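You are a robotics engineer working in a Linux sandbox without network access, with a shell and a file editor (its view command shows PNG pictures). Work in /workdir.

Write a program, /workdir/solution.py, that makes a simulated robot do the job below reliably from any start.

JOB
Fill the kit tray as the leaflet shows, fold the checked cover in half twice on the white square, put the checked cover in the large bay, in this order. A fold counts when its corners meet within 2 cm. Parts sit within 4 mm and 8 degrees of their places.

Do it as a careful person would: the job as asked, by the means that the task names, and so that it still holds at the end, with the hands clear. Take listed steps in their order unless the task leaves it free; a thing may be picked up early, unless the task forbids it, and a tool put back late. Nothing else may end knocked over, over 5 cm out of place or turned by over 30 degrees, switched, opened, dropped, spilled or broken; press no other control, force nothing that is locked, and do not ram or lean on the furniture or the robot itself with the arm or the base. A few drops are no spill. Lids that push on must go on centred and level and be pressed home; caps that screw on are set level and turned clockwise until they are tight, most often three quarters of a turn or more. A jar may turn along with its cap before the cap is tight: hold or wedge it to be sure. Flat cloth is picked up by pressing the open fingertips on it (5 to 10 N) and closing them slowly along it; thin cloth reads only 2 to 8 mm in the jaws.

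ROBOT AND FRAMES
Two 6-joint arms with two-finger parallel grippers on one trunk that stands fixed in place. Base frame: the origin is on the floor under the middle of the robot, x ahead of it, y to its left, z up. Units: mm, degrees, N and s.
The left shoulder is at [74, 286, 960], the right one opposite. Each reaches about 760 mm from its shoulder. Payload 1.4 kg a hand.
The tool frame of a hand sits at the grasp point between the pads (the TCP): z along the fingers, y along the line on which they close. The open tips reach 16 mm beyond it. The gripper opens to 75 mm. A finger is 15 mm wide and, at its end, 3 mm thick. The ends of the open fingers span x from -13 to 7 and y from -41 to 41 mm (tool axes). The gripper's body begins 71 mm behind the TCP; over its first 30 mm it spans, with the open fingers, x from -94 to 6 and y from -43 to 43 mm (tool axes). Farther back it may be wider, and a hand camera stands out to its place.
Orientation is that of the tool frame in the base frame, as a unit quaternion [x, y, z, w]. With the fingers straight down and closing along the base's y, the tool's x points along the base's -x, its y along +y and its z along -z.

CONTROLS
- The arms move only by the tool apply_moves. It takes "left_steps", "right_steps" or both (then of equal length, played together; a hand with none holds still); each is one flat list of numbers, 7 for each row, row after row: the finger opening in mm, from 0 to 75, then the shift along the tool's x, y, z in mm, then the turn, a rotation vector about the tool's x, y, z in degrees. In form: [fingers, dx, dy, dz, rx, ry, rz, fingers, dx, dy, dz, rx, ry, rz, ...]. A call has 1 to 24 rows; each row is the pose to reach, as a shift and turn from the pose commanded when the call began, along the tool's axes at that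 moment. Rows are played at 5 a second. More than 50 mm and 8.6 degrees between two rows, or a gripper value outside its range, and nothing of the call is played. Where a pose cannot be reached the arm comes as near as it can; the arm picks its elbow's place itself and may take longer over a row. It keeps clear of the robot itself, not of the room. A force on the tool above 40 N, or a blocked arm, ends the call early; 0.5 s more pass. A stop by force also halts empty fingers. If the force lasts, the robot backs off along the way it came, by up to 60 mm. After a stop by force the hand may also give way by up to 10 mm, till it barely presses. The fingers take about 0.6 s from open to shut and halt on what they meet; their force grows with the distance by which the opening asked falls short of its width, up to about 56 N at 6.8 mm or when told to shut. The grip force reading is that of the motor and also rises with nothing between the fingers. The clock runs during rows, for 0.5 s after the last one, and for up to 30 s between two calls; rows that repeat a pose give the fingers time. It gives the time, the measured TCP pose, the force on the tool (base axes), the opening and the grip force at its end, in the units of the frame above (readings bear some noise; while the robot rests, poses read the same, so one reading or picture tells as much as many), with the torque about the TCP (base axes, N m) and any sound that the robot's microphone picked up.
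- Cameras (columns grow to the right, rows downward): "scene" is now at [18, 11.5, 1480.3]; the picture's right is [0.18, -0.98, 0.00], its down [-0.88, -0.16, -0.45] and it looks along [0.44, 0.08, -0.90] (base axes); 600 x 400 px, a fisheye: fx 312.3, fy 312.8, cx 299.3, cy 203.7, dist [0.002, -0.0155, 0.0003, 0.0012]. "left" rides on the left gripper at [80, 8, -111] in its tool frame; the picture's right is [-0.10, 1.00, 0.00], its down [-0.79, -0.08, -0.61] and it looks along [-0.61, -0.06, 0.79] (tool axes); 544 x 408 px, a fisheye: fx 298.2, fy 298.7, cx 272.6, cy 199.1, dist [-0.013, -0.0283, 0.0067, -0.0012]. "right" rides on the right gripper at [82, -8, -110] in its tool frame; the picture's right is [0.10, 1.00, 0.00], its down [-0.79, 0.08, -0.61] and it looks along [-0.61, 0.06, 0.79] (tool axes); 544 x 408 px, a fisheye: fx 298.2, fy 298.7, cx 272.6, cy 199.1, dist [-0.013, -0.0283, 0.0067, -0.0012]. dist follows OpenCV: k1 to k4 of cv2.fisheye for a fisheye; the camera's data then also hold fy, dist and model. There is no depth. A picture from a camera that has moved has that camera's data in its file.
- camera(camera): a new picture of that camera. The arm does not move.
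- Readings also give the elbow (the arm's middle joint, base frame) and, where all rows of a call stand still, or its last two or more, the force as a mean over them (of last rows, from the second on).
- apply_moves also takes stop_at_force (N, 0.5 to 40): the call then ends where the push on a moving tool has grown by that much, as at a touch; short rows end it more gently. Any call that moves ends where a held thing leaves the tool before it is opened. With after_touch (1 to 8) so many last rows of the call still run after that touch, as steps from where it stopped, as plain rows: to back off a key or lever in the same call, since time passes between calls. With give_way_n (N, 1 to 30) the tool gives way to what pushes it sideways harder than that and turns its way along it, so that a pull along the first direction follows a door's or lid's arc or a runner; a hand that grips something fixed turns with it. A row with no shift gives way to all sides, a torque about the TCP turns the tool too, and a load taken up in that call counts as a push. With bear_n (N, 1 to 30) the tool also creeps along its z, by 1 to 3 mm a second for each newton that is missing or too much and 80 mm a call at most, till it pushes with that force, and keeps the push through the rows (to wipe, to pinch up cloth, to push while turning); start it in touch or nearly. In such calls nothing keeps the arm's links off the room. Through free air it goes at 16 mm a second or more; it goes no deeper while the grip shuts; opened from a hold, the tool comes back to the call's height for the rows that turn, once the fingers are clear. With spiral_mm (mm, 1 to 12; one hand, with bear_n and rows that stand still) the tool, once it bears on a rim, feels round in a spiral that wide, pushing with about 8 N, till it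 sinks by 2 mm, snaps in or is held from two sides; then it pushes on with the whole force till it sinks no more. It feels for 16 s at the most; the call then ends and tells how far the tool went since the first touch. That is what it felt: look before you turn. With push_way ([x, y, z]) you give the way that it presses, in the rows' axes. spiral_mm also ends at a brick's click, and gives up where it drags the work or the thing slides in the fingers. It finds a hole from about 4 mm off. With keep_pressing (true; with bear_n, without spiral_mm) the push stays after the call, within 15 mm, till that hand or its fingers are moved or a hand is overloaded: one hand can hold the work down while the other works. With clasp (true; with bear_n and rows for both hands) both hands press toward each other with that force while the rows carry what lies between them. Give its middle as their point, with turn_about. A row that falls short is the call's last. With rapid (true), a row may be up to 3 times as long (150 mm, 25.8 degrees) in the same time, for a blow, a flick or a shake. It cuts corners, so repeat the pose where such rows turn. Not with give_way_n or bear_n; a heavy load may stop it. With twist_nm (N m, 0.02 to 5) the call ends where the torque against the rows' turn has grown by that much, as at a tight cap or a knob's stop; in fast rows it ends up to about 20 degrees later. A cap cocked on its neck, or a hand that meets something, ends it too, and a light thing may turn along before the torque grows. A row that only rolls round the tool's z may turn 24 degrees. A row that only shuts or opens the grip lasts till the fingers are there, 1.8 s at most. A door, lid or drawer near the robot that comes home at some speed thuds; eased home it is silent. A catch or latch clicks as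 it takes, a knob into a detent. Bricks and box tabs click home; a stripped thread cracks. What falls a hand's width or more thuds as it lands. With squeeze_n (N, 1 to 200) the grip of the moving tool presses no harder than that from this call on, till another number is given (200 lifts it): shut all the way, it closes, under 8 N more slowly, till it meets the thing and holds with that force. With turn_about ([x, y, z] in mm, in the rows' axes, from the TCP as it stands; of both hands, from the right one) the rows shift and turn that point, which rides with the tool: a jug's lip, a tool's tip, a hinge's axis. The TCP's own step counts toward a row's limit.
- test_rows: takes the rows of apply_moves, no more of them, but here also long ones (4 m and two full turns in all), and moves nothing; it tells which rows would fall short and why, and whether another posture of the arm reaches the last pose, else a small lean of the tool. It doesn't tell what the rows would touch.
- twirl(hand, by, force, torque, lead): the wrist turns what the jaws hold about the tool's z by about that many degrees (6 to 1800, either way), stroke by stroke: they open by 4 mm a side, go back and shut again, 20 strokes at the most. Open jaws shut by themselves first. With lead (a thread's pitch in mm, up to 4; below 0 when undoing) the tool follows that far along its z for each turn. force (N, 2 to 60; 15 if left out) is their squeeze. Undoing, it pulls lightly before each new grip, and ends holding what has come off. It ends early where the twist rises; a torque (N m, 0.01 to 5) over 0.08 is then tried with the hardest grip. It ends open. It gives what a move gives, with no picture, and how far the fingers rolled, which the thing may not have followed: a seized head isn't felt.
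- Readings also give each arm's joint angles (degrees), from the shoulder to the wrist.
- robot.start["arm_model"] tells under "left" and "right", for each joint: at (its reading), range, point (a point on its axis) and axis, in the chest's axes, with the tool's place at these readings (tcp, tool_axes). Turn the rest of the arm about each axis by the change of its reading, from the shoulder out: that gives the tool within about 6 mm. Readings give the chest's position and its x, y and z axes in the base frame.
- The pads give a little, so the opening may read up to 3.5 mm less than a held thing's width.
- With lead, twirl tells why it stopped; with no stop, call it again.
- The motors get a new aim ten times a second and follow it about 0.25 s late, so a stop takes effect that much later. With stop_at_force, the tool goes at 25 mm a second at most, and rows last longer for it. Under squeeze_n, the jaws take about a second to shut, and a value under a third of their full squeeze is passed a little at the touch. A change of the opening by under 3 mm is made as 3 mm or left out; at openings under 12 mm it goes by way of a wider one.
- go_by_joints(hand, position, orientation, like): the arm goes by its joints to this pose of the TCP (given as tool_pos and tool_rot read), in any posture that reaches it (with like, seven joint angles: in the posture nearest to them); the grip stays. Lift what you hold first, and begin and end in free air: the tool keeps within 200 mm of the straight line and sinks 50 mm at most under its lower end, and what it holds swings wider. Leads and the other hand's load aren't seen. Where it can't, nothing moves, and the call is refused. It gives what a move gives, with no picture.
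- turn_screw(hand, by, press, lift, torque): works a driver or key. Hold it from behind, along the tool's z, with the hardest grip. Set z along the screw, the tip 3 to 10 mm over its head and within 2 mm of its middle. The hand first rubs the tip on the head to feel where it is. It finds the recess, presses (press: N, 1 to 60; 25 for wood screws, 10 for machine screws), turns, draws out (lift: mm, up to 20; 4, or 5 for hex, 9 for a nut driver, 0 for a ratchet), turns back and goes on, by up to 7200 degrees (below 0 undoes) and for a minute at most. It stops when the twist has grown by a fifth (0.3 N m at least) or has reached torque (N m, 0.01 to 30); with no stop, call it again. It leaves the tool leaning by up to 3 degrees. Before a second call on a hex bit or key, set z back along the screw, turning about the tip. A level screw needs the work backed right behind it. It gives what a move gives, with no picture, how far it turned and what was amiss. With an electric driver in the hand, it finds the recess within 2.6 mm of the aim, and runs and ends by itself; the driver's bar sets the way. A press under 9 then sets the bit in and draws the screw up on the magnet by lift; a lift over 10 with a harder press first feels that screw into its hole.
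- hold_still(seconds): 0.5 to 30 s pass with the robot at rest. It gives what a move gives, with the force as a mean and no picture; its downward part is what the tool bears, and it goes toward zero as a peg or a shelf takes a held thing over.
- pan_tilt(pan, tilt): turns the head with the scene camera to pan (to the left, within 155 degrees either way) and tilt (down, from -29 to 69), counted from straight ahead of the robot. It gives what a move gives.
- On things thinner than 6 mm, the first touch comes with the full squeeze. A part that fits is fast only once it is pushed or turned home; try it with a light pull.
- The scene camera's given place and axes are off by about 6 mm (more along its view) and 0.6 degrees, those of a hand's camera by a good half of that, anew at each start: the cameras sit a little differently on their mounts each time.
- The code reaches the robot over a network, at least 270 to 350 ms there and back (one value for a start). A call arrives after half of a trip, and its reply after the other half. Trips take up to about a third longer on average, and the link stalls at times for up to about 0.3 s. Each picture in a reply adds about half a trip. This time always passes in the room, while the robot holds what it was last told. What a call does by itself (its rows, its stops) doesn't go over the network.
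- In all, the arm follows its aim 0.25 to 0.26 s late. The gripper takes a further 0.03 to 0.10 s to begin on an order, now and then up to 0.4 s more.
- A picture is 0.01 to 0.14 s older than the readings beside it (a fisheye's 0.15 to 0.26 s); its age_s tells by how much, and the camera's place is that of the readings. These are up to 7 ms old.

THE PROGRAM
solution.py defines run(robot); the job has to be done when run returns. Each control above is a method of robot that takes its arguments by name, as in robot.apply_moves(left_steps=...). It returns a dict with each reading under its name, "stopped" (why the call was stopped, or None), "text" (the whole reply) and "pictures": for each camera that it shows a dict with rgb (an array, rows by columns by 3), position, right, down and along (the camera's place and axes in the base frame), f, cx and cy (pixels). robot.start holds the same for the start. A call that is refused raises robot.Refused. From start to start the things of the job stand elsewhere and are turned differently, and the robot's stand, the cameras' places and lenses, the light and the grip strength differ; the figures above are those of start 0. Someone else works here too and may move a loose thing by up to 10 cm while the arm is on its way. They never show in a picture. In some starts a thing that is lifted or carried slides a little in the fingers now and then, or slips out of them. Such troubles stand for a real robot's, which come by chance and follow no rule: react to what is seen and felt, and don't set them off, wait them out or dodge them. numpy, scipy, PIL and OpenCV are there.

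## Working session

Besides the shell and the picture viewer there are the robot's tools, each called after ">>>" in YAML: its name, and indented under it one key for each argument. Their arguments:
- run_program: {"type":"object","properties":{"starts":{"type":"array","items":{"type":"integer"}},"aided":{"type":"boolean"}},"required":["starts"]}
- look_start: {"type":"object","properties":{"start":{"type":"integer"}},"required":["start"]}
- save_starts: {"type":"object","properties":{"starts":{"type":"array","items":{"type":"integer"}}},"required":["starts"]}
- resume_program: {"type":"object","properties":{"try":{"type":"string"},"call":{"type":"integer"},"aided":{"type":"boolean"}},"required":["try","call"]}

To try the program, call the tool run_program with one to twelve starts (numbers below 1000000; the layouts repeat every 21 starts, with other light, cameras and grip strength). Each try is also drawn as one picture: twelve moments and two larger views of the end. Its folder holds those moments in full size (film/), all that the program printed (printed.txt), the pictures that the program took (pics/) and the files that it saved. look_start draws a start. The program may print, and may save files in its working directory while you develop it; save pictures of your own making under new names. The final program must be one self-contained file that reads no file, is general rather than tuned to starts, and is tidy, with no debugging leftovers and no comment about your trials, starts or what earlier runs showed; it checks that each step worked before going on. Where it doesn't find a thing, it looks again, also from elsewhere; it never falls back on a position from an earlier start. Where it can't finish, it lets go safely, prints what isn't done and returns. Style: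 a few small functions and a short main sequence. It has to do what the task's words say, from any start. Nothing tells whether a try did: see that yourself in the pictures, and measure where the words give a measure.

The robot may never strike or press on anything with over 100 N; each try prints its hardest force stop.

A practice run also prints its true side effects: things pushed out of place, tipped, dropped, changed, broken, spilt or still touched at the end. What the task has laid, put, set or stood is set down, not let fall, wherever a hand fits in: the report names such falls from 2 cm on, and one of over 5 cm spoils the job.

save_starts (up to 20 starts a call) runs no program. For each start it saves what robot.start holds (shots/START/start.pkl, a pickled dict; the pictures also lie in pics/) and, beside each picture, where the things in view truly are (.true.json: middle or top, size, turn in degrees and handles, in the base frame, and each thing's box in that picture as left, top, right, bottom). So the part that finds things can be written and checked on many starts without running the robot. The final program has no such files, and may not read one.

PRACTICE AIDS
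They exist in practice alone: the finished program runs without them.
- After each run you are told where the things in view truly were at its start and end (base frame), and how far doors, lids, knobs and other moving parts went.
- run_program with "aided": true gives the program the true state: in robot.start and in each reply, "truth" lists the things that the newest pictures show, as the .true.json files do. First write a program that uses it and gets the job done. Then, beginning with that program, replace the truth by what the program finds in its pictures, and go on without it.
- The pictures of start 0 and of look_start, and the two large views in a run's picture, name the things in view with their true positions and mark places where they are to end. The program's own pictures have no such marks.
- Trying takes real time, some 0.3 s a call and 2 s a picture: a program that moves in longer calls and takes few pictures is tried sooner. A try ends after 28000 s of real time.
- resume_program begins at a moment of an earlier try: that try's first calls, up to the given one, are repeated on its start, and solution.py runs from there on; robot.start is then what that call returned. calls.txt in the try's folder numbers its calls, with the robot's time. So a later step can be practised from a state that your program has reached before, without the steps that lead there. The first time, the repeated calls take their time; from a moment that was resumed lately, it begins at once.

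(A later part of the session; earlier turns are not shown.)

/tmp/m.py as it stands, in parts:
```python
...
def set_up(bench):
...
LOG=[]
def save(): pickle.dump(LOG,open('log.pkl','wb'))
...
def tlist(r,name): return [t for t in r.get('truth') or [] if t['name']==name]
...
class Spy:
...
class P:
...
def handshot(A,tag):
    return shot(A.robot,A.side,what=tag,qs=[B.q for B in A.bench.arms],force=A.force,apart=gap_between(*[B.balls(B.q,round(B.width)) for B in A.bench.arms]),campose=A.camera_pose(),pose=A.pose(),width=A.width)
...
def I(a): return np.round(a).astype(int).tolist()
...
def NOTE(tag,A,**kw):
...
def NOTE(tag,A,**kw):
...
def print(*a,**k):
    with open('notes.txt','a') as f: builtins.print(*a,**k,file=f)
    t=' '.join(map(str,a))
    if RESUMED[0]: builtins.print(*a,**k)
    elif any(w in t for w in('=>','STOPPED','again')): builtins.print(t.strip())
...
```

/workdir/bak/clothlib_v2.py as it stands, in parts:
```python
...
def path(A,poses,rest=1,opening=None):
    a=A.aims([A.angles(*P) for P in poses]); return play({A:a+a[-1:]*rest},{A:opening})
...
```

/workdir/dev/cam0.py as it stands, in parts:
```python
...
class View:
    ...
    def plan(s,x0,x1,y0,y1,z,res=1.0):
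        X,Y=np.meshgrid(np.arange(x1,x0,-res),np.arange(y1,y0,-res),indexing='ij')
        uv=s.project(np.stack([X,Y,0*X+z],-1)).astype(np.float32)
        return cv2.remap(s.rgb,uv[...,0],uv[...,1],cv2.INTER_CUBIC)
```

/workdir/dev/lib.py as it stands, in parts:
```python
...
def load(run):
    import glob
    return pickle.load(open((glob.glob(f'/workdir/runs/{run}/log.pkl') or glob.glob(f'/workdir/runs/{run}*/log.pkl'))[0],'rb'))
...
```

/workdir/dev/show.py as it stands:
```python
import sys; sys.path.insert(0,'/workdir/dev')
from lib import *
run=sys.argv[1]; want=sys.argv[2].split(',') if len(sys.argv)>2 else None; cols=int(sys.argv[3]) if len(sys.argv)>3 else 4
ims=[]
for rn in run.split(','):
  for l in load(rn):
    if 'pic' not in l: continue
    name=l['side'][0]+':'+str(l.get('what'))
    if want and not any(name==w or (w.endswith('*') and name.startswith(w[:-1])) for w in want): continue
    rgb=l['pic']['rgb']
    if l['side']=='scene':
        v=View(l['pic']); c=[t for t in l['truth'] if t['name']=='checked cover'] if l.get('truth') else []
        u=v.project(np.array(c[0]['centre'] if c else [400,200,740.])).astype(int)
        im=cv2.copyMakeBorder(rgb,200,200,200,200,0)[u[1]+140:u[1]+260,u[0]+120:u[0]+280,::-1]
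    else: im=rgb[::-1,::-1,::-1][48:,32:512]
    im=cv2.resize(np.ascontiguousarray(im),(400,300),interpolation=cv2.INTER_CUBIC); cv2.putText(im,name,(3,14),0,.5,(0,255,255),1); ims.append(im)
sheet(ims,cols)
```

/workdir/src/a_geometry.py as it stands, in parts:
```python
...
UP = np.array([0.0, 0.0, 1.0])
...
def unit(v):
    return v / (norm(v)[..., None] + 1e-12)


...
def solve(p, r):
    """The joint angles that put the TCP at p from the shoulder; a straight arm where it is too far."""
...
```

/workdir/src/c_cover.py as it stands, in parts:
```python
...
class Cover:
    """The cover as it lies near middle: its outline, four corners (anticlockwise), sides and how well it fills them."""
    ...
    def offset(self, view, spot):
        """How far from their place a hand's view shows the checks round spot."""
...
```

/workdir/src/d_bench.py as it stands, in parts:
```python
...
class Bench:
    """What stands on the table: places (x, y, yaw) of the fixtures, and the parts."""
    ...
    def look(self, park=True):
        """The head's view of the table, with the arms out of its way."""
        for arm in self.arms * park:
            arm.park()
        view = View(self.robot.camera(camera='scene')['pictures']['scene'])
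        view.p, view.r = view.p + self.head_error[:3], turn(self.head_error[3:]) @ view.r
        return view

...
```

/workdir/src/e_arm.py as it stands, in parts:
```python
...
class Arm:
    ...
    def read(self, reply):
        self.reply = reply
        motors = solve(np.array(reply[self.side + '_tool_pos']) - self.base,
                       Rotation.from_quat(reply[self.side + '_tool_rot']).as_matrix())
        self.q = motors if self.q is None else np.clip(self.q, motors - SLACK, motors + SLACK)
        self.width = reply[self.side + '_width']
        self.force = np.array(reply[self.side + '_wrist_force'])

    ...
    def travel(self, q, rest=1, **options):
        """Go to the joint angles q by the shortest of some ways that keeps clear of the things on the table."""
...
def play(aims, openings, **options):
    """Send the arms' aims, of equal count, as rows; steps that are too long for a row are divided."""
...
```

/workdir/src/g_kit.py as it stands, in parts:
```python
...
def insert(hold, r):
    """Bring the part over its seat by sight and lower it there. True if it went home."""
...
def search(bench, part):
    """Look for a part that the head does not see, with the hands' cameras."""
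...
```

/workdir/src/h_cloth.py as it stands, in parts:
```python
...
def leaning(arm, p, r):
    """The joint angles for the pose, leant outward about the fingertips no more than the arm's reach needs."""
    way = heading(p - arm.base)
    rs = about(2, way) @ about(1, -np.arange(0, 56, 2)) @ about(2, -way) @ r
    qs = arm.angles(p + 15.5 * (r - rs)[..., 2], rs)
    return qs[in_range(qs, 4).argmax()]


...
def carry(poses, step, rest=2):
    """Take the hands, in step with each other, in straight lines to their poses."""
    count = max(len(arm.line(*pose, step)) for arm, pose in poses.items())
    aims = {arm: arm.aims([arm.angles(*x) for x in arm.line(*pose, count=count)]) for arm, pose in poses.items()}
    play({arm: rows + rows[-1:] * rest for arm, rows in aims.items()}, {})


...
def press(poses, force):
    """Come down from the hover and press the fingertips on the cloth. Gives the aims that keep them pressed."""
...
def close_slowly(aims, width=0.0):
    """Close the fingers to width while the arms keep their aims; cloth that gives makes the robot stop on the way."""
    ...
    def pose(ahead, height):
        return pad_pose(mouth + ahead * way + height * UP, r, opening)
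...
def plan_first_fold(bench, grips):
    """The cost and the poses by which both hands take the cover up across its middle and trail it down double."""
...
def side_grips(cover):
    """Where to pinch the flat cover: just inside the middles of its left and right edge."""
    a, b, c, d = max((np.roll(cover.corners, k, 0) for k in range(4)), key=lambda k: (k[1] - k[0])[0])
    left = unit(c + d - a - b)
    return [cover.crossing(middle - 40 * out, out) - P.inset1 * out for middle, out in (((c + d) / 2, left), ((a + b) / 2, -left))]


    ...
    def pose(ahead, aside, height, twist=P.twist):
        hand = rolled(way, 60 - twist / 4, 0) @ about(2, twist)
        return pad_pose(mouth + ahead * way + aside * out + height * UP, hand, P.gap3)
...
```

```bash
cd /workdir; cat > dev/cloth.sh <<'E'
#!/bin/bash
for d in runs/$1_start*; do echo "== ${d#runs/}"; sed -n '/^cover [0N]/,$p' $d/notes.txt | sed 's/\], \[/|/g; s/[][]//g; s/, /,/g; s/ level.* yaw [^ ]*//; s/pressed1 [^ ]* /P /; s/shut1 /S /; s/raised1 [^ ]* /R /; s/corner err [^ ]* //; s/ in bay.*//; s/gap [0-9]* //g; s/ open 0...//' | grep -v '^calls\|^ *folded@\|^$'; done
E
chmod +x dev/cloth.sh; dev/cloth.sh 153
```

```text
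== 153_start24
cover 0 305,313 0.91 17,47 cost inf 
cover 0 305,314 0.91 -16,18 cost 1.2 offset -1,0|3,1 P off -4,0 S 2.7,2.2 off -2,7 R off 0,6 
cover 1 143,315 0.90 -24,16 1,17|18,17  strip@393shut2 2.1 bare 0.00 0.07 span 62 over k-tip 60,-14,8|61,-6,-12|48,-19,-13 
cover 2 154,156 0.91 -23,31 16,17|16,4|16,15 max 23 top 24 
pinch off 5.6 w 3.8 16,18|18,5|17,17 max 24 w 3.8 peek3 25,20|19,4|17,15 max 32 bare 0.17 0.00 Looking again: not all layers of the cover came up.
pinch off 1.0 w 5.0 21,22|25,13|19,21 max 30 w 4.8 peek3 26,25|22,13|17,22 max 37 bare 0.00 0.01 bare 0.00 0.02 held3 24,18|20,12|14,19 max 42 shut3 3.6 hang3 9,-21|26,5|21,12 max 48 laid3 0,-18|24,1|17,6 max 39 
=> 14,6|31,21|23,26 max 43 top 29
== 153_start25
cover 0 306,313 0.91 25,16 cost inf 
cover 0 306,312 0.91 -64,-30 cost 2.7 offset 1,0|1,0 P off 3,-1 S 2.3,3.1 off 5,6 R off 5,5 
cover 1 144,309 0.90 -106,21 3,12|12,11  strip@379shut2 2.7 bare 0.00 0.01 span 62 over k-tip 57,-19,5|56,-11,-8|47,-23,-11 
cover 2 153,158 0.91 -112,24 12,14|11,3|11,13 max 18 top 28 
pinch off 5.0 w 4.3 11,16|13,6|11,15 max 19 w 4.3 peek3 11,17|3,1|0,11 max 20 bare 0.00 0.04 bare 0.00 0.05 held3 9,13|9,6|0,11 max 24 shut3 3.9 hang3 -30,-15|10,1|3,9 max 54 laid3 7,5|11,4|1,8 max 25 
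=> 11,16|15,12|5,16 max 19 top 38
== 153_start26
cover 0 307,317 0.90 17,47 cost 1.0 offset -2,-1|9,2 ## 360 step>fold_first>press>carry>play stopped in row 5 (right hand): the force on the tool passed its limit at 40 N (the reading 
P off -7,14 S 2.5,5.9 off -3,-1 R off -1,14 
cover 1 151,308 0.91 -67,27 2,5|-5,5  strip@387shut2 1.7 bare 0.22 -0.02 Looking again: the end of the cover is not in the hand.
cover 1 154,304 0.89 -70,28 -1,4|-5,4  strip@415shut2 1.7 bare 0.81 -0.48 Looking again: the end of the cover is not in the hand.
cover 1 152,304 0.90 -72,29 7,4|-6,3  strip@443shut2 3.1 bare 0.00 -0.02 span 56 over k-tip 61,-11,2|58,-8,-11|60,-14,-14 
cover 2 154,157 0.90 -63,29 -6,0|11,8|10,3 max 19 top 32 
pinch off -0.7 w 2.8 -6,0|14,12|13,7 max 23 w 2.8 peek3 -1,4|15,12|14,7 max 19 bare 0.00 -0.01 bare 0.00 -0.02 held3 -4,2|10,12|7,5 max 19 shut3 3.6 hang3 -21,-21|12,1|6,-7 max 41 laid3 -40,-7|13,8|8,1 max 55 
=> -40,6|19,21|11,12 max 61 top 39
== 153_start27
cover 0 306,314 0.92 -20,7 cost 0.7 offset 0,0|3,0 P off 0,1 S 2.8,2.2 off 3,-1 R off 5,1 
cover 1 151,306 0.90 -76,22 4,3|-4,2  strip@377shut2 1.8 bare 0.67 -0.54 Looking again: the end of the cover is not in the hand.
cover 1 151,303 0.91 -79,24 2,3|-5,2  strip@403shut2 2.8 bare 0.00 -0.01 span 58 over k-tip 48,7,27|56,-20,10|56,-17,-13 
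cover 2 154,158 0.89 -72,28 -5,0|2,-5|1,-7 max 16 top 31 
pinch off 1.3 w 3.4 -5,1|4,-6|3,-6 max 13 w 3.2 peek3 -4,1|-3,-8|-2,-6 max 10 bare 0.00 -0.00 bare 0.00 -0.00 held3 -4,0|-1,-5|-2,-6 max 9 shut3 4.0 hang3 -6,-1|7,11|6,9 max 23 laid3 -6,1|2,3|-1,0 max 18 
STOPPED the cover does not lie in the bay
== 153_start28
cover 0 308,308 0.92 32,13 cost 1.8 offset -4,0|2,0 P off -2,0 S 2.5,2.2 off 1,10 R off 3,6 
cover 1 145,315 0.89 -18,-10 2,15|17,14  strip@423shut2 1.6 bare 0.53 -0.17 Looking again: the end of the cover is not in the hand.
cover 1 147,311 0.89 -20,-7 2,13|17,14  strip@451shut2 2.5 bare 0.00 0.08 span 61 over k-tip 60,-20,9|57,-12,-1|38,-21,-16 
cover 2 153,160 0.91 -19,30 16,15|30,4|23,10 max 30 top 23 
pinch off 16.6 w 3.6 15,17|22,-1|21,12 max 24 w 3.4 peek3 22,21|19,-3|17,10 max 30 bare 0.00 0.05 bare 0.73 -0.18 held3 20,21|20,-3|15,9 max 32 Looking again: not all layers of the cover came up.
pinch off 5.8 w 4.3 13,24|25,12|17,18 max 28 w 4.3 peek3 20,26|29,9|21,17 max 33 bare 0.00 0.05 bare 0.00 0.03 held3 19,25|31,11|23,19 max 40 shut3 3.8 hang3 -17,-20|33,-4|30,1 max 75 laid3 4,-14|35,-9|26,-4 max 38 
=> 16,7|43,8|36,17 max 45 top 27
== 153_start31
cover 0 305,307 0.93 -30,14 cost 1.4 offset -1,0|3,0 P off -3,-6 S 2.4,1.9 off -2,-5 R off -2,-3 
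cover 1 148,306 0.89 -26,23 2,3|-5,3  strip@435shut2 1.7 bare 0.36 -0.01 Looking again: the end of the cover is not in the hand.
cover 1 148,307 0.89 -28,25 2,2|-5,2  strip@465shut2 2.4 bare 0.00 0.01 span 65 over k-tip 61,13,28|68,-22,0|70,-18,-12 
cover 2 151,156 0.89 -21,28 -5,2|-1,-3|0,-5 max 15 top 30 
pinch off -3.3 w 3.1 -5,1|0,-2|2,-3 max 15 w 2.6 peek3 -5,2|0,-2|1,-3 max 11 bare 0.00 0.01 bare 0.00 -0.00 held3 -5,1|2,18|2,-2 max 33 shut3 4.8 hang3 -25,1|37,48|2,1 max 79 laid3 -57,-21|4,13|4,0 max 74 
=> -55,-16|8,5|3,-1 max 67 top 41
== 153_start33
cover 0 307,312 0.92 -10,20 cost 2.1 offset -2,0|2,0 P off -6,-4 S 2.2,1.9 off -3,-4 R off -2,-2 
cover 1 147,309 0.90 -1,25 6,4|-3,3  strip@375shut2 1.8 bare 0.67 -0.24 Looking again: the end of the cover is not in the hand.
cover 1 149,303 0.91 -4,25 3,1|-3,3  strip@404shut2 1.8 bare 0.58 -0.17 Looking again: the end of the cover is not in the hand.
cover 1 149,304 0.90 -6,27 5,1|-3,1  strip@433shut2 3.0 bare 0.00 -0.01 span 60 over k-tip 59,-12,11|59,-16,3|61,-20,-13 
cover 2 156,161 0.87 4,26 -5,0|4,11|1,5 max 15 top 30 
pinch off -3.6 w 3.2 -4,-1|6,9|2,5 max 14 w 3.0 peek3 -4,-1|1,9|-4,5 max 12 bare 0.00 0.02 bare 0.00 0.01 held3 -5,-2|0,13|-5,7 max 16 shut3 3.8 hang3 -38,2|7,14|5,16 max 48 laid3 -10,-5|9,20|-2,13 max 31 
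=> -9,-6|10,21|0,14 max 33 top 26
== 153_start34
cover 0 305,313 0.91 13,56 cost 0.6 offset -1,0|0,0 P off -7,-5 S 2.6,2.6 off -7,7 R off -1,4 
cover 1 148,307 0.86 -26,25 4,8|4,6  strip@332shut2 2.9 bare 0.00 0.05 span 59 over k-tip 64,-15,-7|61,-20,-6|58,-19,-12 
cover 2 153,154 0.90 -26,33 2,1|11,6|6,-1 max 13 top 29 
pinch off 0.8 w 4.0 3,2|20,12|8,1 max 23 w 4.0 peek3 2,1|20,8|8,0 max 22 bare 0.00 0.00 bare 0.00 -0.02 held3 1,0|19,6|10,1 max 21 shut3 4.2 hang3 -21,-30|21,0|11,-1 max 56 laid3 2,-4|25,5|14,3 max 26 
=> 4,2|27,10|14,5 max 29 top 34
== 153_start35
cover 0 306,312 0.92 -24,-3 cost 1.1 offset -1,0|2,0 P off -7,-3 S 2.4,2.4 off -5,6 R off -3,3 
cover 1 143,309 0.90 -16,20 4,12|9,11  strip@384shut2 2.4 bare 0.00 0.11 span 63 over k-tip 66,-23,-1|64,-14,-9|50,-28,-13 
cover 2 153,159 0.90 -19,28 12,15|18,6|16,15 max 22 top 28 
pinch off 3.6 w 4.4 11,16|20,8|16,17 max 23 w 4.4 peek3 13,15|19,7|16,16 max 23 bare 0.00 0.05 bare 0.00 0.06 held3 13,14|18,8|15,17 max 26 shut3 4.0 hang3 -16,-4|8,-5|10,1 max 33 laid3 6,2|21,5|16,11 max 24 
=> 7,10|22,14|16,19 max 26 top 29
== 153_start36
cover 0 307,311 0.92 33,19 cost 1.3 offset -1,0|2,0 P off -3,-1 S 2.7,2.2 off 0,9 R off 0,5 
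cover 1 144,315 0.89 -30,-10 4,15|17,14  strip@352shut2 2.7 bare 0.00 0.00 span 62 over k-tip 58,-19,10|57,-10,-12|46,-21,-14 
cover 2 153,155 0.91 -26,29 15,14|15,1|15,12 max 21 top 24 
pinch off 2.9 w 4.1 15,15|17,3|15,14 max 21 w 3.8 peek3 15,17|15,4|13,15 max 23 bare 0.00 0.03 bare 0.00 0.05 held3 15,16|13,4|12,16 max 25 shut3 3.8 hang3 -8,-18|14,-2|11,0 max 40 laid3 11,2|17,2|14,8 max 25 
=> 14,13|20,12|16,19 max 25 top 31
== 153_start37
cover 0 307,315 0.91 -15,17 cost 1.7 offset -3,-1|1,0 P off -2,-1 S 2.5,2.2 off 0,-2 R off 0,-1 
cover 1 154,306 0.90 -26,26 -3,5|-4,5  strip@377shut2 2.7 bare 0.00 0.07 span 66 over k-tip 51,-16,9|59,-19,1|60,-25,-13 
cover 2 156,160 0.88 -22,27 -4,3|-8,3|1,4 max 9 top 35 
pinch off -1.8 w 3.1 -3,4|-5,4|3,5 max 8 w 3.1 peek3 -4,3|-4,6|3,5 max 8 bare 0.00 0.03 bare 0.00 0.03 held3 -3,2|-3,9|4,6 max 10 shut3 4.9 hang3 -4,-4|-2,8|4,3 max 12 laid3 -20,-4|5,16|10,11 max 34 
=> -12,2|5,17|11,12 max 25 top 49
== 153_start39
```

```bash
cd /workdir; cat > dev/s10.py <<'E'
import sys,os,re; sys.path.insert(0,'dev')
from lib import *
for f in sorted(sum([glob.glob(f'runs/{a}_*/log.pkl') for a in sys.argv[1:]],[])):
    run=f.split('/')[1]; L=load(run+'/'); m=re.search(r'cover 1 .*?(\[\[.*?\]\])',open(f'runs/{run}/notes.txt').read())
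    if not m: continue
    o=run[4:].ljust(8)+m.group(1).ljust(22)
    for side in ('right','left'):
        a=[l for l in L if l.get('what')=='pressed1' and l['side']==side][-1]; b=[l for l in L if l.get('what')=='shut1' and l['side']==side][-1]
        (p,r),(p2,r2)=a['pose'],b['pose']; y=r[:,1]*np.sign(r[0,1]); t,t2=p+15.5*r[:,2],p2+15.5*r2[:,2]
        o+='| t%2.0f lv %.1f>%.1f z %.1f>%.1f dy %.1f F %s>%s q %s '%(np.degrees(np.arccos(-r[2,2])),np.degrees(y[2]),np.degrees(r2[2,1]*np.sign(r[0,1])),t[2]-740,t2[2]-740,(t2-t)@y,np.round([a['force']@y,a['force'][2]]).astype(int),np.round([b['force']@y,b['force'][2]]).astype(int),np.round(a['qs'][side=='right'][[2,5]]).astype(int))
    print(o)
E
python3 dev/s10.py 150 153; python3 dev/show.py 153_start24/,153_start25/,153_start28/,153_start34/,153_start35/,153_start36/,153_start27/,153_start37/ 'r:shut1' 4
```

```text
start1  [[3, 4], [-5, 3]]     | t16 lv -0.5>-0.7 z -0.5>-1.5 dy -1.2 F [ 1 14]>[-3 14] q [40 50] | t 0 lv -0.0>0.3 z 0.8>0.7 dy 1.4 F [ 0 15]>[-1 16] q [96 82] 
start2  [[6, 3], [-6, 1]]     | t19 lv -0.3>-0.3 z -0.8>-1.2 dy 1.5 F [ 0 14]>[-1 15] q [42 18] | t 0 lv 0.1>0.5 z 0.6>0.6 dy 1.5 F [ 0 14]>[ 0 16] q [105  50] 
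start20 [[4, 14], [19, 12]]   | t 8 lv -0.1>-0.3 z -1.5>-1.8 dy -0.8 F [ 0 12]>[ 2 16] q [40 39] | t 0 lv 0.0>0.4 z 1.6>1.5 dy 1.5 F [ 0 14]>[-1 14] q [106  76] 
start8  [[3, 8], [2, 8]]      | t24 lv -0.3>-0.0 z -0.0>-0.1 dy 1.7 F [-3 14]>[-4 14] q [43 51] | t 0 lv 0.0>0.1 z 0.2>0.3 dy 1.1 F [ 0 12]>[-1 15] q [118  84] 
start9  [[4, 4], [-3, 3]]     | t 4 lv -0.5>-0.5 z -0.6>-1.8 dy -0.3 F [-1 13]>[ 1 16] q [40 53] | t 0 lv 0.1>0.6 z 2.8>2.7 dy 2.4 F [-1 16]>[-2 17] q [107  93] 
start24 [[1, 17], [18, 17]]   | t16 lv -0.3>-0.3 z -0.9>-0.9 dy 0.4 F [-3 12]>[-3 13] q [40 46] | t 0 lv -0.0>0.3 z 2.1>1.8 dy 0.8 F [ 1 16]>[ 0 17] q [128  81] 
start25 [[3, 12], [12, 11]]   | t20 lv 0.1>0.5 z 1.0>0.2 dy 1.0 F [ 0 16]>[-1 15] q [48 25] | t 0 lv 0.1>0.2 z 0.3>0.1 dy 1.0 F [-2 12]>[-2 12] q [ 108 -105] 
start26 [[2, 5], [-5, 5]]     | t21 lv 2.6>-1.5 z 12.6>0.4 dy -17.9 F [-12  20]>[-17  18] q [26 67] | t 0 lv 0.0>0.2 z 1.1>0.6 dy 1.0 F [ 2 11]>[-1 14] q [115  94] 
start27 [[4, 3], [-4, 2]]     | t 8 lv -0.3>-0.3 z -1.7>-1.3 dy -1.1 F [-2 14]>[-1 15] q [39 37] | t 1 lv -0.4>0.5 z -0.1>-0.1 dy 3.7 F [-1 15]>[ 0 16] q [114 -88] 
start28 [[2, 15], [17, 14]]   | t19 lv -0.2>0.0 z 0.0>-0.2 dy 2.1 F [ 1 15]>[-2 14] q [39 40] | t 0 lv 0.1>0.1 z 1.1>0.7 dy 0.2 F [ 0 15]>[-1 16] q [103  69] 
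start31 [[2, 3], [-5, 3]]     | t15 lv -0.7>-0.1 z 0.2>-0.4 dy 2.9 F [-4 16]>[-1 16] q [42 44] | t 0 lv -0.1>0.2 z 0.6>0.8 dy 1.6 F [-4 15]>[-2 14] q [131 -89] 
start33 [[6, 4], [-3, 3]]     | t19 lv -0.3>-0.1 z -0.5>-1.6 dy 1.6 F [-2 14]>[ 0 16] q [43 17] | t 0 lv 0.1>0.1 z 0.4>-0.0 dy -1.4 F [ 1 16]>[-1 15] q [103  50] 
start34 [[4, 8], [4, 6]]      | t12 lv -0.5>0.2 z -0.5>-0.4 dy 3.5 F [ 1 17]>[ 0 17] q [37 61] | t 0 lv -0.2>0.6 z 1.5>1.2 dy 2.5 F [-1 16]>[ 0 17] q [128 -69] 
start35 [[4, 12], [9, 11]]    | t 8 lv -0.3>0.3 z -0.9>-1.0 dy 2.6 F [-1 14]>[-2 14] q [46 40] | t 0 lv -0.1>0.7 z 1.5>1.0 dy 3.4 F [ 0 14]>[-1 16] q [129 -95] 
start36 [[4, 15], [17, 14]]   | t16 lv 0.0>0.1 z 0.5>0.0 dy 0.3 F [ 1 15]>[ 0 15] q [39 24] | t 0 lv 0.2>0.2 z 0.9>0.6 dy -0.4 F [ 1 15]>[ 1 16] q [ 109 -108] 
start37 [[-3, 5], [-4, 5]]    | t 4 lv 0.0>-0.4 z -1.1>-1.6 dy -1.8 F [-1 16]>[ 0 16] q [38 55] | t 0 lv 0.0>0.1 z 1.0>0.6 dy 0.0 F [ 0 17]>[-1 18] q [132 -76] 
```

View /workdir/m.png

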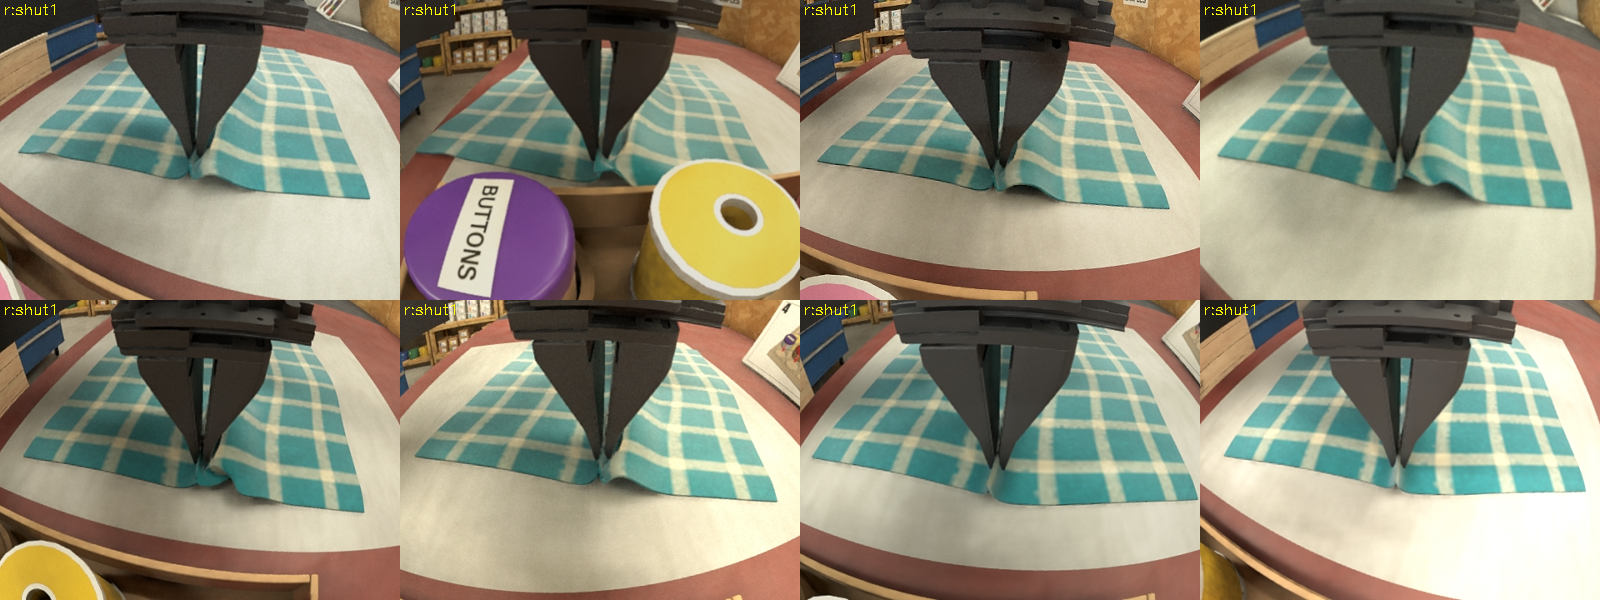

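```bash
cd /workdir; cat exp/common.py | sed -n 1,41p; cat > exp/pinch.py <<'E'
import random,os
VAR=[dict(),dict(open1=36.),dict(force1=17.),dict(force1=4.),dict(inset1=33),dict(open1=28.),dict(inset1=10)]
def run(robot):
  try:
    robot=Spy(robot); bench=Bench(robot); BENCH[0]=bench; set_up(bench); NOTE('stage',bench,left=3)
    play({arm: [solve(*arm.sent)] for arm in bench.arms}, {}, squeeze_n=200)
    order=list(range(len(VAR))); random.Random(int(bench.tray[0]*1000)).shuffle(order)
    base={k:getattr(P,k) for v in VAR for k in v}
    for n in order:
        for k,x in {**base,**VAR[n]}.items(): setattr(P,k,x)
        cover=Cover(bench.look(),bench.square); cost,plan=plan_first_fold(bench,side_grips(cover))
        if not plan: print('no plan'); break
        grip={a:v[0] for a,v in plan.items()}
        for arm,(p,r) in list(grip.items())[::-1]: arm.travel(leaning(arm,p+55*UP,r),opening=P.open1,rest=3)
        grip={arm:(p+cover.offset(arm.look(),p+15.5*r[:,2])@r[:,1]*r[:,1],r) for arm,(p,r) in grip.items()}
        aims=press(grip,P.force1); R=bench.arms[1]
        def corners(tag):
            c=tlist(handshot(R,tag),'checked cover'); return np.array(c[0]['own_corners'])
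        k0=corners('pressed1'); close_slowly(aims); k1=corners('shut1'); LOG[-1]['n_var']=n
        ax=unit(k0[2]+k0[3]-k0[0]-k0[1]); d=(k1-k0)@ax
        print('\nV%d'%n,I(cover.sides),'tilt',I(np.degrees(np.arccos(-R.pose()[1][2,2]))),'R',I([d[1],-d[2]]),R.width,'L',I([d[0],-d[3]]),bench.arms[0].width,end='')
        widths=np.arange(4,P.open1+8,4.)
        play({a:[aims[a]]*len(widths) for a in aims},dict.fromkeys(aims,widths))
        carry({arm:(p+50*UP,r) for arm,(p,r) in grip.items()},12)
  finally: save()
E
cat src/z_main.py exp/common.py exp/clothlib.py exp/kitlib.py exp/full.py exp/pinch.py > /tmp/m.py; dev/build.sh /tmp/m.py
```

```text
import pickle, time
np.set_printoptions(precision=1,suppress=True,linewidth=200)
LOG=[]
def save(): pickle.dump(LOG,open('log.pkl','wb'))
def shot(robot,cam,**kw):
    r=robot.camera(camera=cam); LOG.append(dict(side=cam,pic=r['pictures'][cam],truth=r.get('truth'),**kw)); return r
def tlist(r,name): return [t for t in r.get('truth') or [] if t['name']==name]
def setup(robot,sides=('right','left'),true_frame=False):
    bench=Bench(robot); arms={s:Arm(robot,s,bench) for s in ('left','right')}
    for A in arms.values(): A.reset_aim(); A.park()
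    robot.pan_tilt(pan=0,tilt=60); robot.hold_still(seconds=1)
    r=shot(robot,'scene',what='first'); v=View(r['pictures']['scene'])
    tray,square,bench.leaflet=scan_table(v)
    x,bench.tray,bench.square=level_head(v,tray,square)
    bench.head_error=x
    T=np.array([*(np.array(tlist(r,'large bay')[0]['top'][:2])+[0,65]),0])
    LOG.append(dict(what='frame',tray=bench.tray,T=T,fix=x,square=bench.square))
    0 and print('tray',bench.tray-T,'square',bench.square[:2]-tlist(r,'white square')[0]['top'][:2],bench.square[2].round(1))
    if true_frame: bench.tray=T
    for s in sides:
        ok=calibrate(arms[s],bench.tray); arms[s].park(); ok or print(s,ok,arms[s].errors)
    return bench,arms,r,T,x
class Spy:
    def __init__(s,robot): s.robot=robot; s.start=robot.start; s.Refused=robot.Refused; s.n=0
    def __getattr__(s,name):
        f=getattr(s.robot,name)
        def call(**kw):
            import inspect
            s.n+=1; r=f(**kw); t=r.get('text','')
            if name=='camera': s.truth=r.get('truth')
            if 'held thing' in (r.get('stopped') or '') and BENCH[0] and any(len(A.load) for A in BENCH[0].arms): print(' LEFT',s.n,end='')
            if name!='test_rows' and ('reach' in t or (r.get('stopped') and 'held thing' not in r['stopped']) or 'sound' in t):
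                print('##',s.n,'>'.join(x.function for x in inspect.stack()[1:6][::-1]),(r.get('stopped') or '')[:90],[l[-110:] for l in t.split('\n') if 'reach' in l or 'sound' in l])
            return r
        return call
def save_state(robot,bench,name,**extra):
    robot.hold_still(seconds=.5)
    S=dict(bench={k:v for k,v in bench.__dict__.items() if k not in('robot','arms','parts','view')},parts=[(p.foot,p.up,p.lettering) for p in bench.parts],seated=[p.seated for p in bench.parts],arms=[{k:v for k,v in A.__dict__.items() if k not in('robot','bench','reply')} for A in bench.arms],extra=extra)
    pickle.dump(S,open(f'state_{name}.pkl','wb')); print(' [%s@%d]'%(name,robot.n),end='')
2055 solution.py
```

>>> run_program:
  starts: [20,28,34,35,36,27,37,2]
  aided: true

```text
start 20: the program ran to its end; ended at 508 s after 199 calls; force stops 0; side effects: none; picture: runs/154_start20/film.png
truly, at the start (base frame, mm): thread spool middle [633.0, -254.0, 768.0], turned -29.0 degrees; thread spool middle [613.0, -181.0, 768.0], turned -176.0 degrees; braid reel middle [485.0, -112.0, 760.0], turned 71.0 degrees; needle tube middle [660.0, -362.0, 769.0], turned -1.0 degrees; button tin middle [476.0, -4.0, 760.0], turned -13.0 degrees; pincushion middle [508.0, -343.0, 763.0], turned -29.0 degrees; checked cover middle [426.0, 193.0, 741.0], its own corners [[277.0, 357.0, 741.0], [263.0, 55.0, 742.0], [566.0, 35.0, 741.0], [580.0, 337.0, 741.0]], 100% lying open; white square top [385.0, 190.0, 740.0], turned -90.0 degrees; large bay top [325.0, -240.0, 745.0], turned -90.0 degrees; kit tray middle [325.0, -175.0, 758.0], turned -90.0 degrees; leaflet middle [725.0, 111.0, 873.0], turned -83.0 degrees
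truly, at the end (base frame, mm): thread spool middle [633.0, -254.0, 768.0], turned -29.0 degrees; thread spool middle [613.0, -181.0, 768.0], turned -176.0 degrees; needle tube middle [660.0, -362.0, 769.0], turned -1.0 degrees; button tin middle [476.0, -4.0, 760.0], turned -13.0 degrees; pincushion middle [508.0, -343.0, 763.0], turned -29.0 degrees; checked cover middle [439.0, 198.0, 744.0], its own corners [[333.0, 361.0, 741.0], [311.0, 62.0, 741.0], [551.0, 50.0, 741.0], [542.0, 349.0, 741.0]], 79% lying open; white square top [385.0, 190.0, 740.0], turned -90.0 degrees; kit tray middle [325.0, -175.0, 758.0], turned -90.0 degrees; leaflet middle [725.0, 111.0, 873.0], turned -83.0 degrees

start 28: the program ran to its end; ended at 529 s after 198 calls; force stops 0; side effects: none; picture: runs/154_start28/film.png
truly, at the start (base frame, mm): thread spool middle [545.0, -240.0, 768.0], turned 30.0 degrees; thread spool middle [466.0, -67.0, 768.0], turned -92.0 degrees; braid reel middle [522.0, -318.0, 760.0], turned -162.0 degrees; needle tube middle [520.0, -160.0, 769.0], turned -40.0 degrees; button tin middle [519.0, 18.0, 760.0], turned -72.0 degrees; pincushion middle [534.0, -73.0, 763.0], turned 84.0 degrees; checked cover middle [419.0, 254.0, 741.0], its own corners [[271.0, 419.0, 741.0], [255.0, 118.0, 742.0], [557.0, 95.0, 741.0], [574.0, 397.0, 741.0]], 100% lying open; white square top [385.0, 240.0, 740.0], turned -90.0 degrees; large bay top [325.0, -190.0, 745.0], turned -90.0 degrees; kit tray middle [325.0, -125.0, 758.0], turned -90.0 degrees
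truly, at the end (base frame, mm): thread spool middle [545.0, -240.0, 768.0], turned 30.0 degrees; braid reel middle [522.0, -318.0, 760.0], turned -162.0 degrees; button tin middle [519.0, 18.0, 760.0], turned -72.0 degrees; checked cover middle [430.0, 256.0, 743.0], its own corners [[306.0, 417.0, 741.0], [300.0, 115.0, 741.0], [548.0, 104.0, 741.0], [554.0, 404.0, 741.0]], 86% lying open; white square top [385.0, 240.0, 740.0], turned -90.0 degrees; kit tray middle [325.0, -125.0, 758.0], turned -90.0 degrees; leaflet middle [742.0, 52.0, 873.0], turned -91.0 degrees

start 34: the program ran to its end; ended at 501 s after 194 calls; force stops 0; side effects: none; picture: runs/154_start34/film.png
truly, at the start (base frame, mm): thread spool middle [576.0, -208.0, 768.0], turned 178.0 degrees; thread spool middle [577.0, -469.0, 768.0], turned 55.0 degrees; braid reel middle [551.0, -365.0, 760.0], turned -5.0 degrees; needle tube middle [566.0, -61.0, 769.0], turned 155.0 degrees; button tin middle [493.0, -71.0, 760.0], turned -162.0 degrees; pincushion middle [519.0, -291.0, 763.0], turned -70.0 degrees; checked cover middle [400.0, 197.0, 741.0], its own corners [[204.0, 300.0, 741.0], [294.0, 12.0, 742.0], [586.0, 97.0, 741.0], [495.0, 386.0, 741.0]], 100% lying open; white square top [385.0, 140.0, 740.0], turned -90.0 degrees; large bay top [325.0, -290.0, 745.0], turned -90.0 degrees; kit tray middle [325.0, -225.0, 758.0], turned -90.0 degrees; leaflet middle [726.0, -28.0, 873.0], turned -90.0 degrees
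truly, at the end (base frame, mm): thread spool middle [577.0, -469.0, 768.0], turned 55.0 degrees; braid reel middle [551.0, -365.0, 760.0], turned -5.0 degrees; button tin middle [493.0, -71.0, 760.0], turned -162.0 degrees; pincushion middle [519.0, -291.0, 763.0], turned -70.0 degrees; checked cover middle [408.0, 206.0, 743.0], its own corners [[245.0, 318.0, 741.0], [325.0, 29.0, 742.0], [564.0, 98.0, 741.0], [488.0, 387.0, 741.0]], 87% lying open; white square top [385.0, 140.0, 740.0], turned -90.0 degrees; leaflet middle [726.0, -28.0, 873.0], turned -90.0 degrees; kit tray middle [325.0, -225.0, 758.0], turned -90.0 degrees

start 35: the program ran to its end; ended at 535 s after 200 calls; force stops 1, the hardest at 40 N; side effects: none; picture: runs/154_start35/film.png
truly, at the start (base frame, mm): thread spool middle [512.0, -164.0, 768.0], turned 8.0 degrees; thread spool middle [484.0, -247.0, 768.0], turned -179.0 degrees; braid reel middle [485.0, -346.0, 760.0], turned 19.0 degrees; needle tube middle [562.0, 44.0, 769.0], turned 70.0 degrees; button tin middle [489.0, -38.0, 760.0], turned 89.0 degrees; pincushion middle [632.0, -165.0, 763.0], turned -41.0 degrees; checked cover middle [362.0, 239.0, 741.0], its own corners [[199.0, 389.0, 741.0], [212.0, 87.0, 742.0], [516.0, 95.0, 741.0], [502.0, 397.0, 741.0]], 100% lying open; white square top [385.0, 240.0, 740.0], turned -90.0 degrees; large bay top [325.0, -190.0, 745.0], turned -90.0 degrees; kit tray middle [325.0, -125.0, 758.0], turned -90.0 degrees; leaflet middle [737.0, 99.0, 873.0], turned -93.0 degrees
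truly, at the end (base frame, mm): thread spool middle [512.0, -164.0, 768.0], turned 8.0 degrees; thread spool middle [484.0, -247.0, 768.0], turned -179.0 degrees; braid reel middle [485.0, -346.0, 760.0], turned 19.0 degrees; needle tube middle [562.0, 44.0, 769.0], turned 70.0 degrees; button tin middle [489.0, -38.0, 760.0], turned 89.0 degrees; pincushion middle [632.0, -165.0, 763.0], turned -41.0 degrees; checked cover middle [366.0, 234.0, 743.0], its own corners [[247.0, 394.0, 741.0], [233.0, 93.0, 741.0], [476.0, 81.0, 741.0], [482.0, 382.0, 741.0]], 83% lying open; white square top [385.0, 240.0, 740.0], turned -90.0 degrees; kit tray middle [325.0, -125.0, 758.0], turned -90.0 degrees; leaflet middle [737.0, 99.0, 873.0], turned -93.0 degrees

start 36: the program ran to its end; ended at 527 s after 208 calls; force stops 0; side effects: none; picture: runs/154_start36/film.png
truly, at the start (base frame, mm): thread spool middle [575.0, 6.0, 768.0], turned -128.0 degrees; thread spool middle [543.0, -182.0, 768.0], turned -87.0 degrees; braid reel middle [477.0, -296.0, 760.0], turned 78.0 degrees; needle tube middle [478.0, -146.0, 769.0], turned -86.0 degrees; button tin middle [474.0, 31.0, 760.0], turned 103.0 degrees; pincushion middle [560.0, -336.0, 763.0], turned -59.0 degrees; checked cover middle [420.0, 261.0, 741.0], its own corners [[296.0, 445.0, 741.0], [239.0, 148.0, 742.0], [535.0, 85.0, 741.0], [593.0, 382.0, 741.0]], 100% lying open; white square top [385.0, 240.0, 740.0], turned -90.0 degrees; large bay top [325.0, -190.0, 745.0], turned -90.0 degrees; kit tray middle [325.0, -125.0, 758.0], turned -90.0 degrees; leaflet middle [729.0, 125.0, 873.0], turned -90.0 degrees
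truly, at the end (base frame, mm): thread spool middle [575.0, 6.0, 768.0], turned -128.0 degrees; thread spool middle [543.0, -182.0, 768.0], turned -87.0 degrees; braid reel middle [477.0, -296.0, 760.0], turned 78.0 degrees; button tin middle [474.0, 31.0, 760.0], turned 103.0 degrees; pincushion middle [560.0, -336.0, 763.0], turned -59.0 degrees; checked cover middle [443.0, 268.0, 744.0], its own corners [[366.0, 448.0, 741.0], [279.0, 161.0, 742.0], [535.0, 98.0, 741.0], [584.0, 394.0, 741.0]], 84% lying open; white square top [385.0, 240.0, 740.0], turned -90.0 degrees; kit tray middle [325.0, -125.0, 758.0], turned -90.0 degrees; leaflet middle [729.0, 125.0, 873.0], turned -90.0 degrees

start 27: the program ran to its end; ended at 502 s after 200 calls; force stops 0; side effects: none; picture: runs/154_start27/film.png
truly, at the start (base frame, mm): thread spool middle [559.0, -211.0, 768.0], turned 42.0 degrees; thread spool middle [596.0, -299.0, 768.0], turned 110.0 degrees; braid reel middle [437.0, -420.0, 760.0], turned 155.0 degrees; needle tube middle [599.0, -129.0, 769.0], turned -178.0 degrees; button tin middle [521.0, -84.0, 760.0], turned 73.0 degrees; pincushion middle [697.0, -375.0, 763.0], turned 1.0 degrees; checked cover middle [417.0, 197.0, 741.0], its own corners [[264.0, 358.0, 741.0], [257.0, 56.0, 742.0], [560.0, 42.0, 741.0], [568.0, 345.0, 741.0]], 100% lying open; white square top [435.0, 190.0, 740.0], turned -90.0 degrees; large bay top [375.0, -240.0, 745.0], turned -90.0 degrees; kit tray middle [375.0, -175.0, 758.0], turned -90.0 degrees
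truly, at the end (base frame, mm): thread spool middle [559.0, -211.0, 768.0], turned 42.0 degrees; thread spool middle [596.0, -299.0, 768.0], turned 110.0 degrees; braid reel middle [437.0, -420.0, 760.0], turned 155.0 degrees; needle tube middle [599.0, -129.0, 769.0], turned -178.0 degrees; button tin middle [521.0, -84.0, 760.0], turned 73.0 degrees; pincushion middle [697.0, -375.0, 763.0], turned 1.0 degrees; checked cover middle [422.0, 198.0, 744.0], its own corners [[294.0, 357.0, 741.0], [288.0, 55.0, 742.0], [517.0, 41.0, 741.0], [548.0, 341.0, 741.0]], 84% lying open; white square top [435.0, 190.0, 740.0], turned -90.0 degrees; kit tray middle [375.0, -175.0, 758.0], turned -90.0 degrees; leaflet middle [737.0, 124.0, 873.0], turned -95.0 degrees

start 37: the program ran to its end; ended at 503 s after 195 calls; force stops 0; side effects: none; picture: runs/154_start37/film.png
truly, at the start (base frame, mm): thread spool middle [468.0, -37.0, 768.0], turned -177.0 degrees; thread spool middle [509.0, -231.0, 768.0], turned 2.0 degrees; braid reel middle [520.0, -125.0, 760.0], turned 38.0 degrees; needle tube middle [456.0, -121.0, 769.0], turned -6.0 degrees; button tin middle [607.0, -194.0, 760.0], turned -27.0 degrees; pincushion middle [562.0, -27.0, 763.0], turned -43.0 degrees; checked cover middle [371.0, 209.0, 741.0], its own corners [[185.0, 329.0, 741.0], [249.0, 34.0, 742.0], [547.0, 93.0, 741.0], [482.0, 389.0, 741.0]], 100% lying open; white square top [385.0, 190.0, 740.0], turned -90.0 degrees; large bay top [325.0, -240.0, 745.0], turned -90.0 degrees; kit tray middle [325.0, -175.0, 758.0], turned -90.0 degrees; leaflet middle [726.0, 82.0, 873.0], turned -88.0 degrees
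truly, at the end (base frame, mm): thread spool middle [509.0, -231.0, 768.0], turned 2.0 degrees; button tin middle [607.0, -194.0, 760.0], turned -27.0 degrees; pincushion middle [562.0, -27.0, 763.0], turned -43.0 degrees; checked cover middle [374.0, 209.0, 743.0], its own corners [[227.0, 335.0, 741.0], [287.0, 39.0, 742.0], [526.0, 102.0, 741.0], [435.0, 388.0, 741.0]], 80% lying open; white square top [385.0, 190.0, 740.0], turned -90.0 degrees; kit tray middle [325.0, -175.0, 758.0], turned -90.0 degrees; leaflet middle [726.0, 82.0, 873.0], turned -88.0 degrees

start 2: the program ran to its end; ended at 514 s after 200 calls; force stops 0; side effects: none; picture: runs/154_start2/film.png
truly, at the start (base frame, mm): thread spool middle [500.0, -15.0, 768.0], turned 65.0 degrees; thread spool middle [560.0, -70.0, 768.0], turned -77.0 degrees; braid reel middle [584.0, 31.0, 760.0], turned 19.0 degrees; needle tube middle [577.0, 160.0, 769.0], turned 54.0 degrees; button tin middle [470.0, 76.0, 760.0], turned 22.0 degrees; pincushion middle [583.0, -137.0, 763.0], turned 15.0 degrees; checked cover middle [362.0, 318.0, 741.0], its own corners [[232.0, 498.0, 741.0], [184.0, 200.0, 742.0], [483.0, 145.0, 741.0], [531.0, 444.0, 741.0]], 100% lying open; white square top [385.0, 290.0, 740.0], turned -90.0 degrees; large bay top [325.0, -140.0, 745.0], turned -90.0 degrees; leaflet middle [738.0, 162.0, 873.0], turned -89.0 degrees; kit tray middle [325.0, -75.0, 758.0], turned -90.0 degrees
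truly, at the end (base frame, mm): thread spool middle [500.0, -15.0, 768.0], turned 65.0 degrees; thread spool middle [560.0, -70.0, 768.0], turned -77.0 degrees; braid reel middle [584.0, 31.0, 760.0], turned 19.0 degrees; needle tube middle [577.0, 160.0, 769.0], turned 54.0 degrees; button tin middle [524.0, 59.0, 760.0], turned 22.0 degrees; pincushion middle [583.0, -137.0, 763.0], turned 15.0 degrees; checked cover middle [380.0, 316.0, 743.0], its own corners [[264.0, 485.0, 741.0], [232.0, 187.0, 741.0], [478.0, 152.0, 741.0], [518.0, 450.0, 741.0]], 87% lying open; white square top [385.0, 290.0, 740.0], turned -90.0 degrees; kit tray middle [325.0, -75.0, 758.0], turned -90.0 degrees; leaflet middle [738.0, 162.0, 873.0], turned -89.0 degrees
```

```bash
cd /workdir; for v in 0 1 2 3 4 5 6; do echo V$v; for d in runs/154_*; do grep -n "^V$v" $d/notes.txt | sed "s/:V$v//; s/, /,/g; s/^/${d#runs/154_start} /" ; done; done
```

```text
V0
2 8 [275,297] tilt 23 R [22,-4] 2.6 L [26,10] 3.4
20 9 [243,302] tilt 12 R [16,-7] 6.5 L [23,20] 4.6
27 4 [299,305] tilt 8 R [15,24] 3.0 L [27,39] 3.0
28 4 [296,305] tilt 20 R [17,-6] 6.1 L [12,22] 1.9
34 5 [288,298] tilt 8 R [20,-9] 2.2 L [9,18] 2.2
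35 3 [306,311] tilt 8 R [22,41] 2.0 L [18,17] 2.4
36 8 [262,302] tilt 20 R [25,0] 2.7 L [1,20] 2.7
37 3 [306,315] tilt 4 R [18,19] 2.2 L [17,20] 2.2
V1
2 6 [291,302] tilt 20 R [26,-9] 2.9 L [15,17] 2.4
20 4 [300,307] tilt 12 R [10,29] 2.3 L [39,13] 2.7
27 7 [241,303] tilt 8 R [20,-5] 1.8 L [-12,1] 2.0
28 8 [266,305] tilt 24 R [9,-4] 8.7 L [11,20] 2.4
34 8 [282,300] tilt 12 R [8,-5] 2.2 L [53,16] 2.7
35 5 [284,308] tilt 4 R [13,9] 2.4 L [7,9] 2.4
36 6 [289,308] tilt 19 R [19,15] 2.7 L [11,15] 2.7
37 6 [284,303] tilt 7 R [16,29] 2.7 L [20,-3] 2.1
V2
2 7 [281,300] tilt 19 R [16,-16] 3.4 L [17,46] 2.6
20 6 [259,311] tilt 7 R [31,-11] 2.3 L [24,25] 8.0
27 6 [285,300] tilt 12 R [10,48] 2.2 L [50,4] 2.4
28 6 [290,303] tilt 24 R [39,-1] 2.9 L [23,27] 2.4
34 6 [290,298] tilt 12 R [24,9] 3.4 L [13,17] 2.7
35 10 [260,301] tilt 3 R [21,-3] 2.4 L [24,1] 3.6
36 5 [300,304] tilt 20 R [24,24] 2.7 L [11,16] 2.7
37 9 [259,305] tilt 7 R [21,-1] 4.5 L [7,24] 5.0
V3
2 9 [264,295] tilt 24 R [23,-3] 2.4 L [21,-3] 3.4
20 7 [247,301] tilt 12 R [33,-15] 2.7 L [20,27] 4.2
27 8 [255,300] tilt 8 R [34,-7] 2.2 L [-14,15] 2.0
28 3 [307,311] tilt 20 R [31,38] 3.3 L [16,19] 1.9
34 3 [304,312] tilt 12 R [21,16] 1.9 L [20,17] 1.9
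35 7 [274,303] tilt 4 R [18,-2] 2.4 L [12,16] 2.4
36 9 [262,298] tilt 24 R [17,0] 3.2 L [27,-2] 3.0
37 5 [286,307] tilt 8 R [23,26] 2.7 L [18,4] 2.4
V4
2 5 [298,299] tilt 24 R [24,34] 2.2 L [12,13] 1.9
20 8 [243,302] tilt 16 R [23,-5] 4.2 L [17,23] 4.2
27 3 [306,314] tilt 12 R [20,17] 2.2 L [23,15] 2.2
28 7 [269,306] tilt 29 R [13,3] 2.2 L [11,22] 2.5
34 7 [277,299] tilt 12 R [14,-7] 1.9 L [4,16] 1.9
35 8 [269,307] tilt 8 R [16,24] 2.4 L [25,-9] 2.4## 177 _run_module_as_main>_run_code><module>>run>play stopped in row 2 (left hand): the force on the tool passed its limit at 40 N (the readings []
36 7 [284,308] tilt 24 R [9,27] 2.2 L [41,40] 2.7
37 8 [259,303] tilt 8 R [21,-12] 2.2 L [6,33] 3.1
V5
2 3 [304,309] tilt 20 R [17,15] 2.4 L [7,3] 1.9
20 3 [305,312] tilt 8 R [16,18] 1.9 L [5,4] 0.0
27 5 [279,303] tilt 12 R [16,17] 2.2 L [7,-13] 2.0
28 9 [260,305] tilt 24 R [9,-4] 2.5 L [6,12] 2.4
34 9 [254,301] tilt 16 R [29,-12] 1.9 L [-8,17] 2.2
35 4 [298,302] tilt 4 R [-2,-12] 0.0 L [34,31] 2.0
36 4 [304,304] tilt 16 R [13,13] 1.9 L [15,16] 1.9
37 4 [306,310] tilt 4 R [11,16] 2.0 L [33,27] 2.1
V6
2 4 [299,306] tilt 19 R [20,21] 2.2 L [15,19] 2.2
20 5 [276,303] tilt 8 R [21,44] 2.7 L [7,21] 2.7
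27 9 [275,299] tilt 8 R [39,-10] 2.6 L [-2,24] 2.6
28 5 [293,301] tilt 20 R [29,0] 2.7 L [5,20] 2.4
34 4 [298,303] tilt 12 R [22,44] 2.6 L [14,13] 8.5
35 6 [271,307] tilt 4 R [20,4] 2.4 L [13,8] 2.4
36 3 [307,311] tilt 16 R [19,16] 2.7 L [17,23] 2.7
37 7 [260,303] tilt 1 R [20,0] 2.8 L [7,-1] 1.3
```

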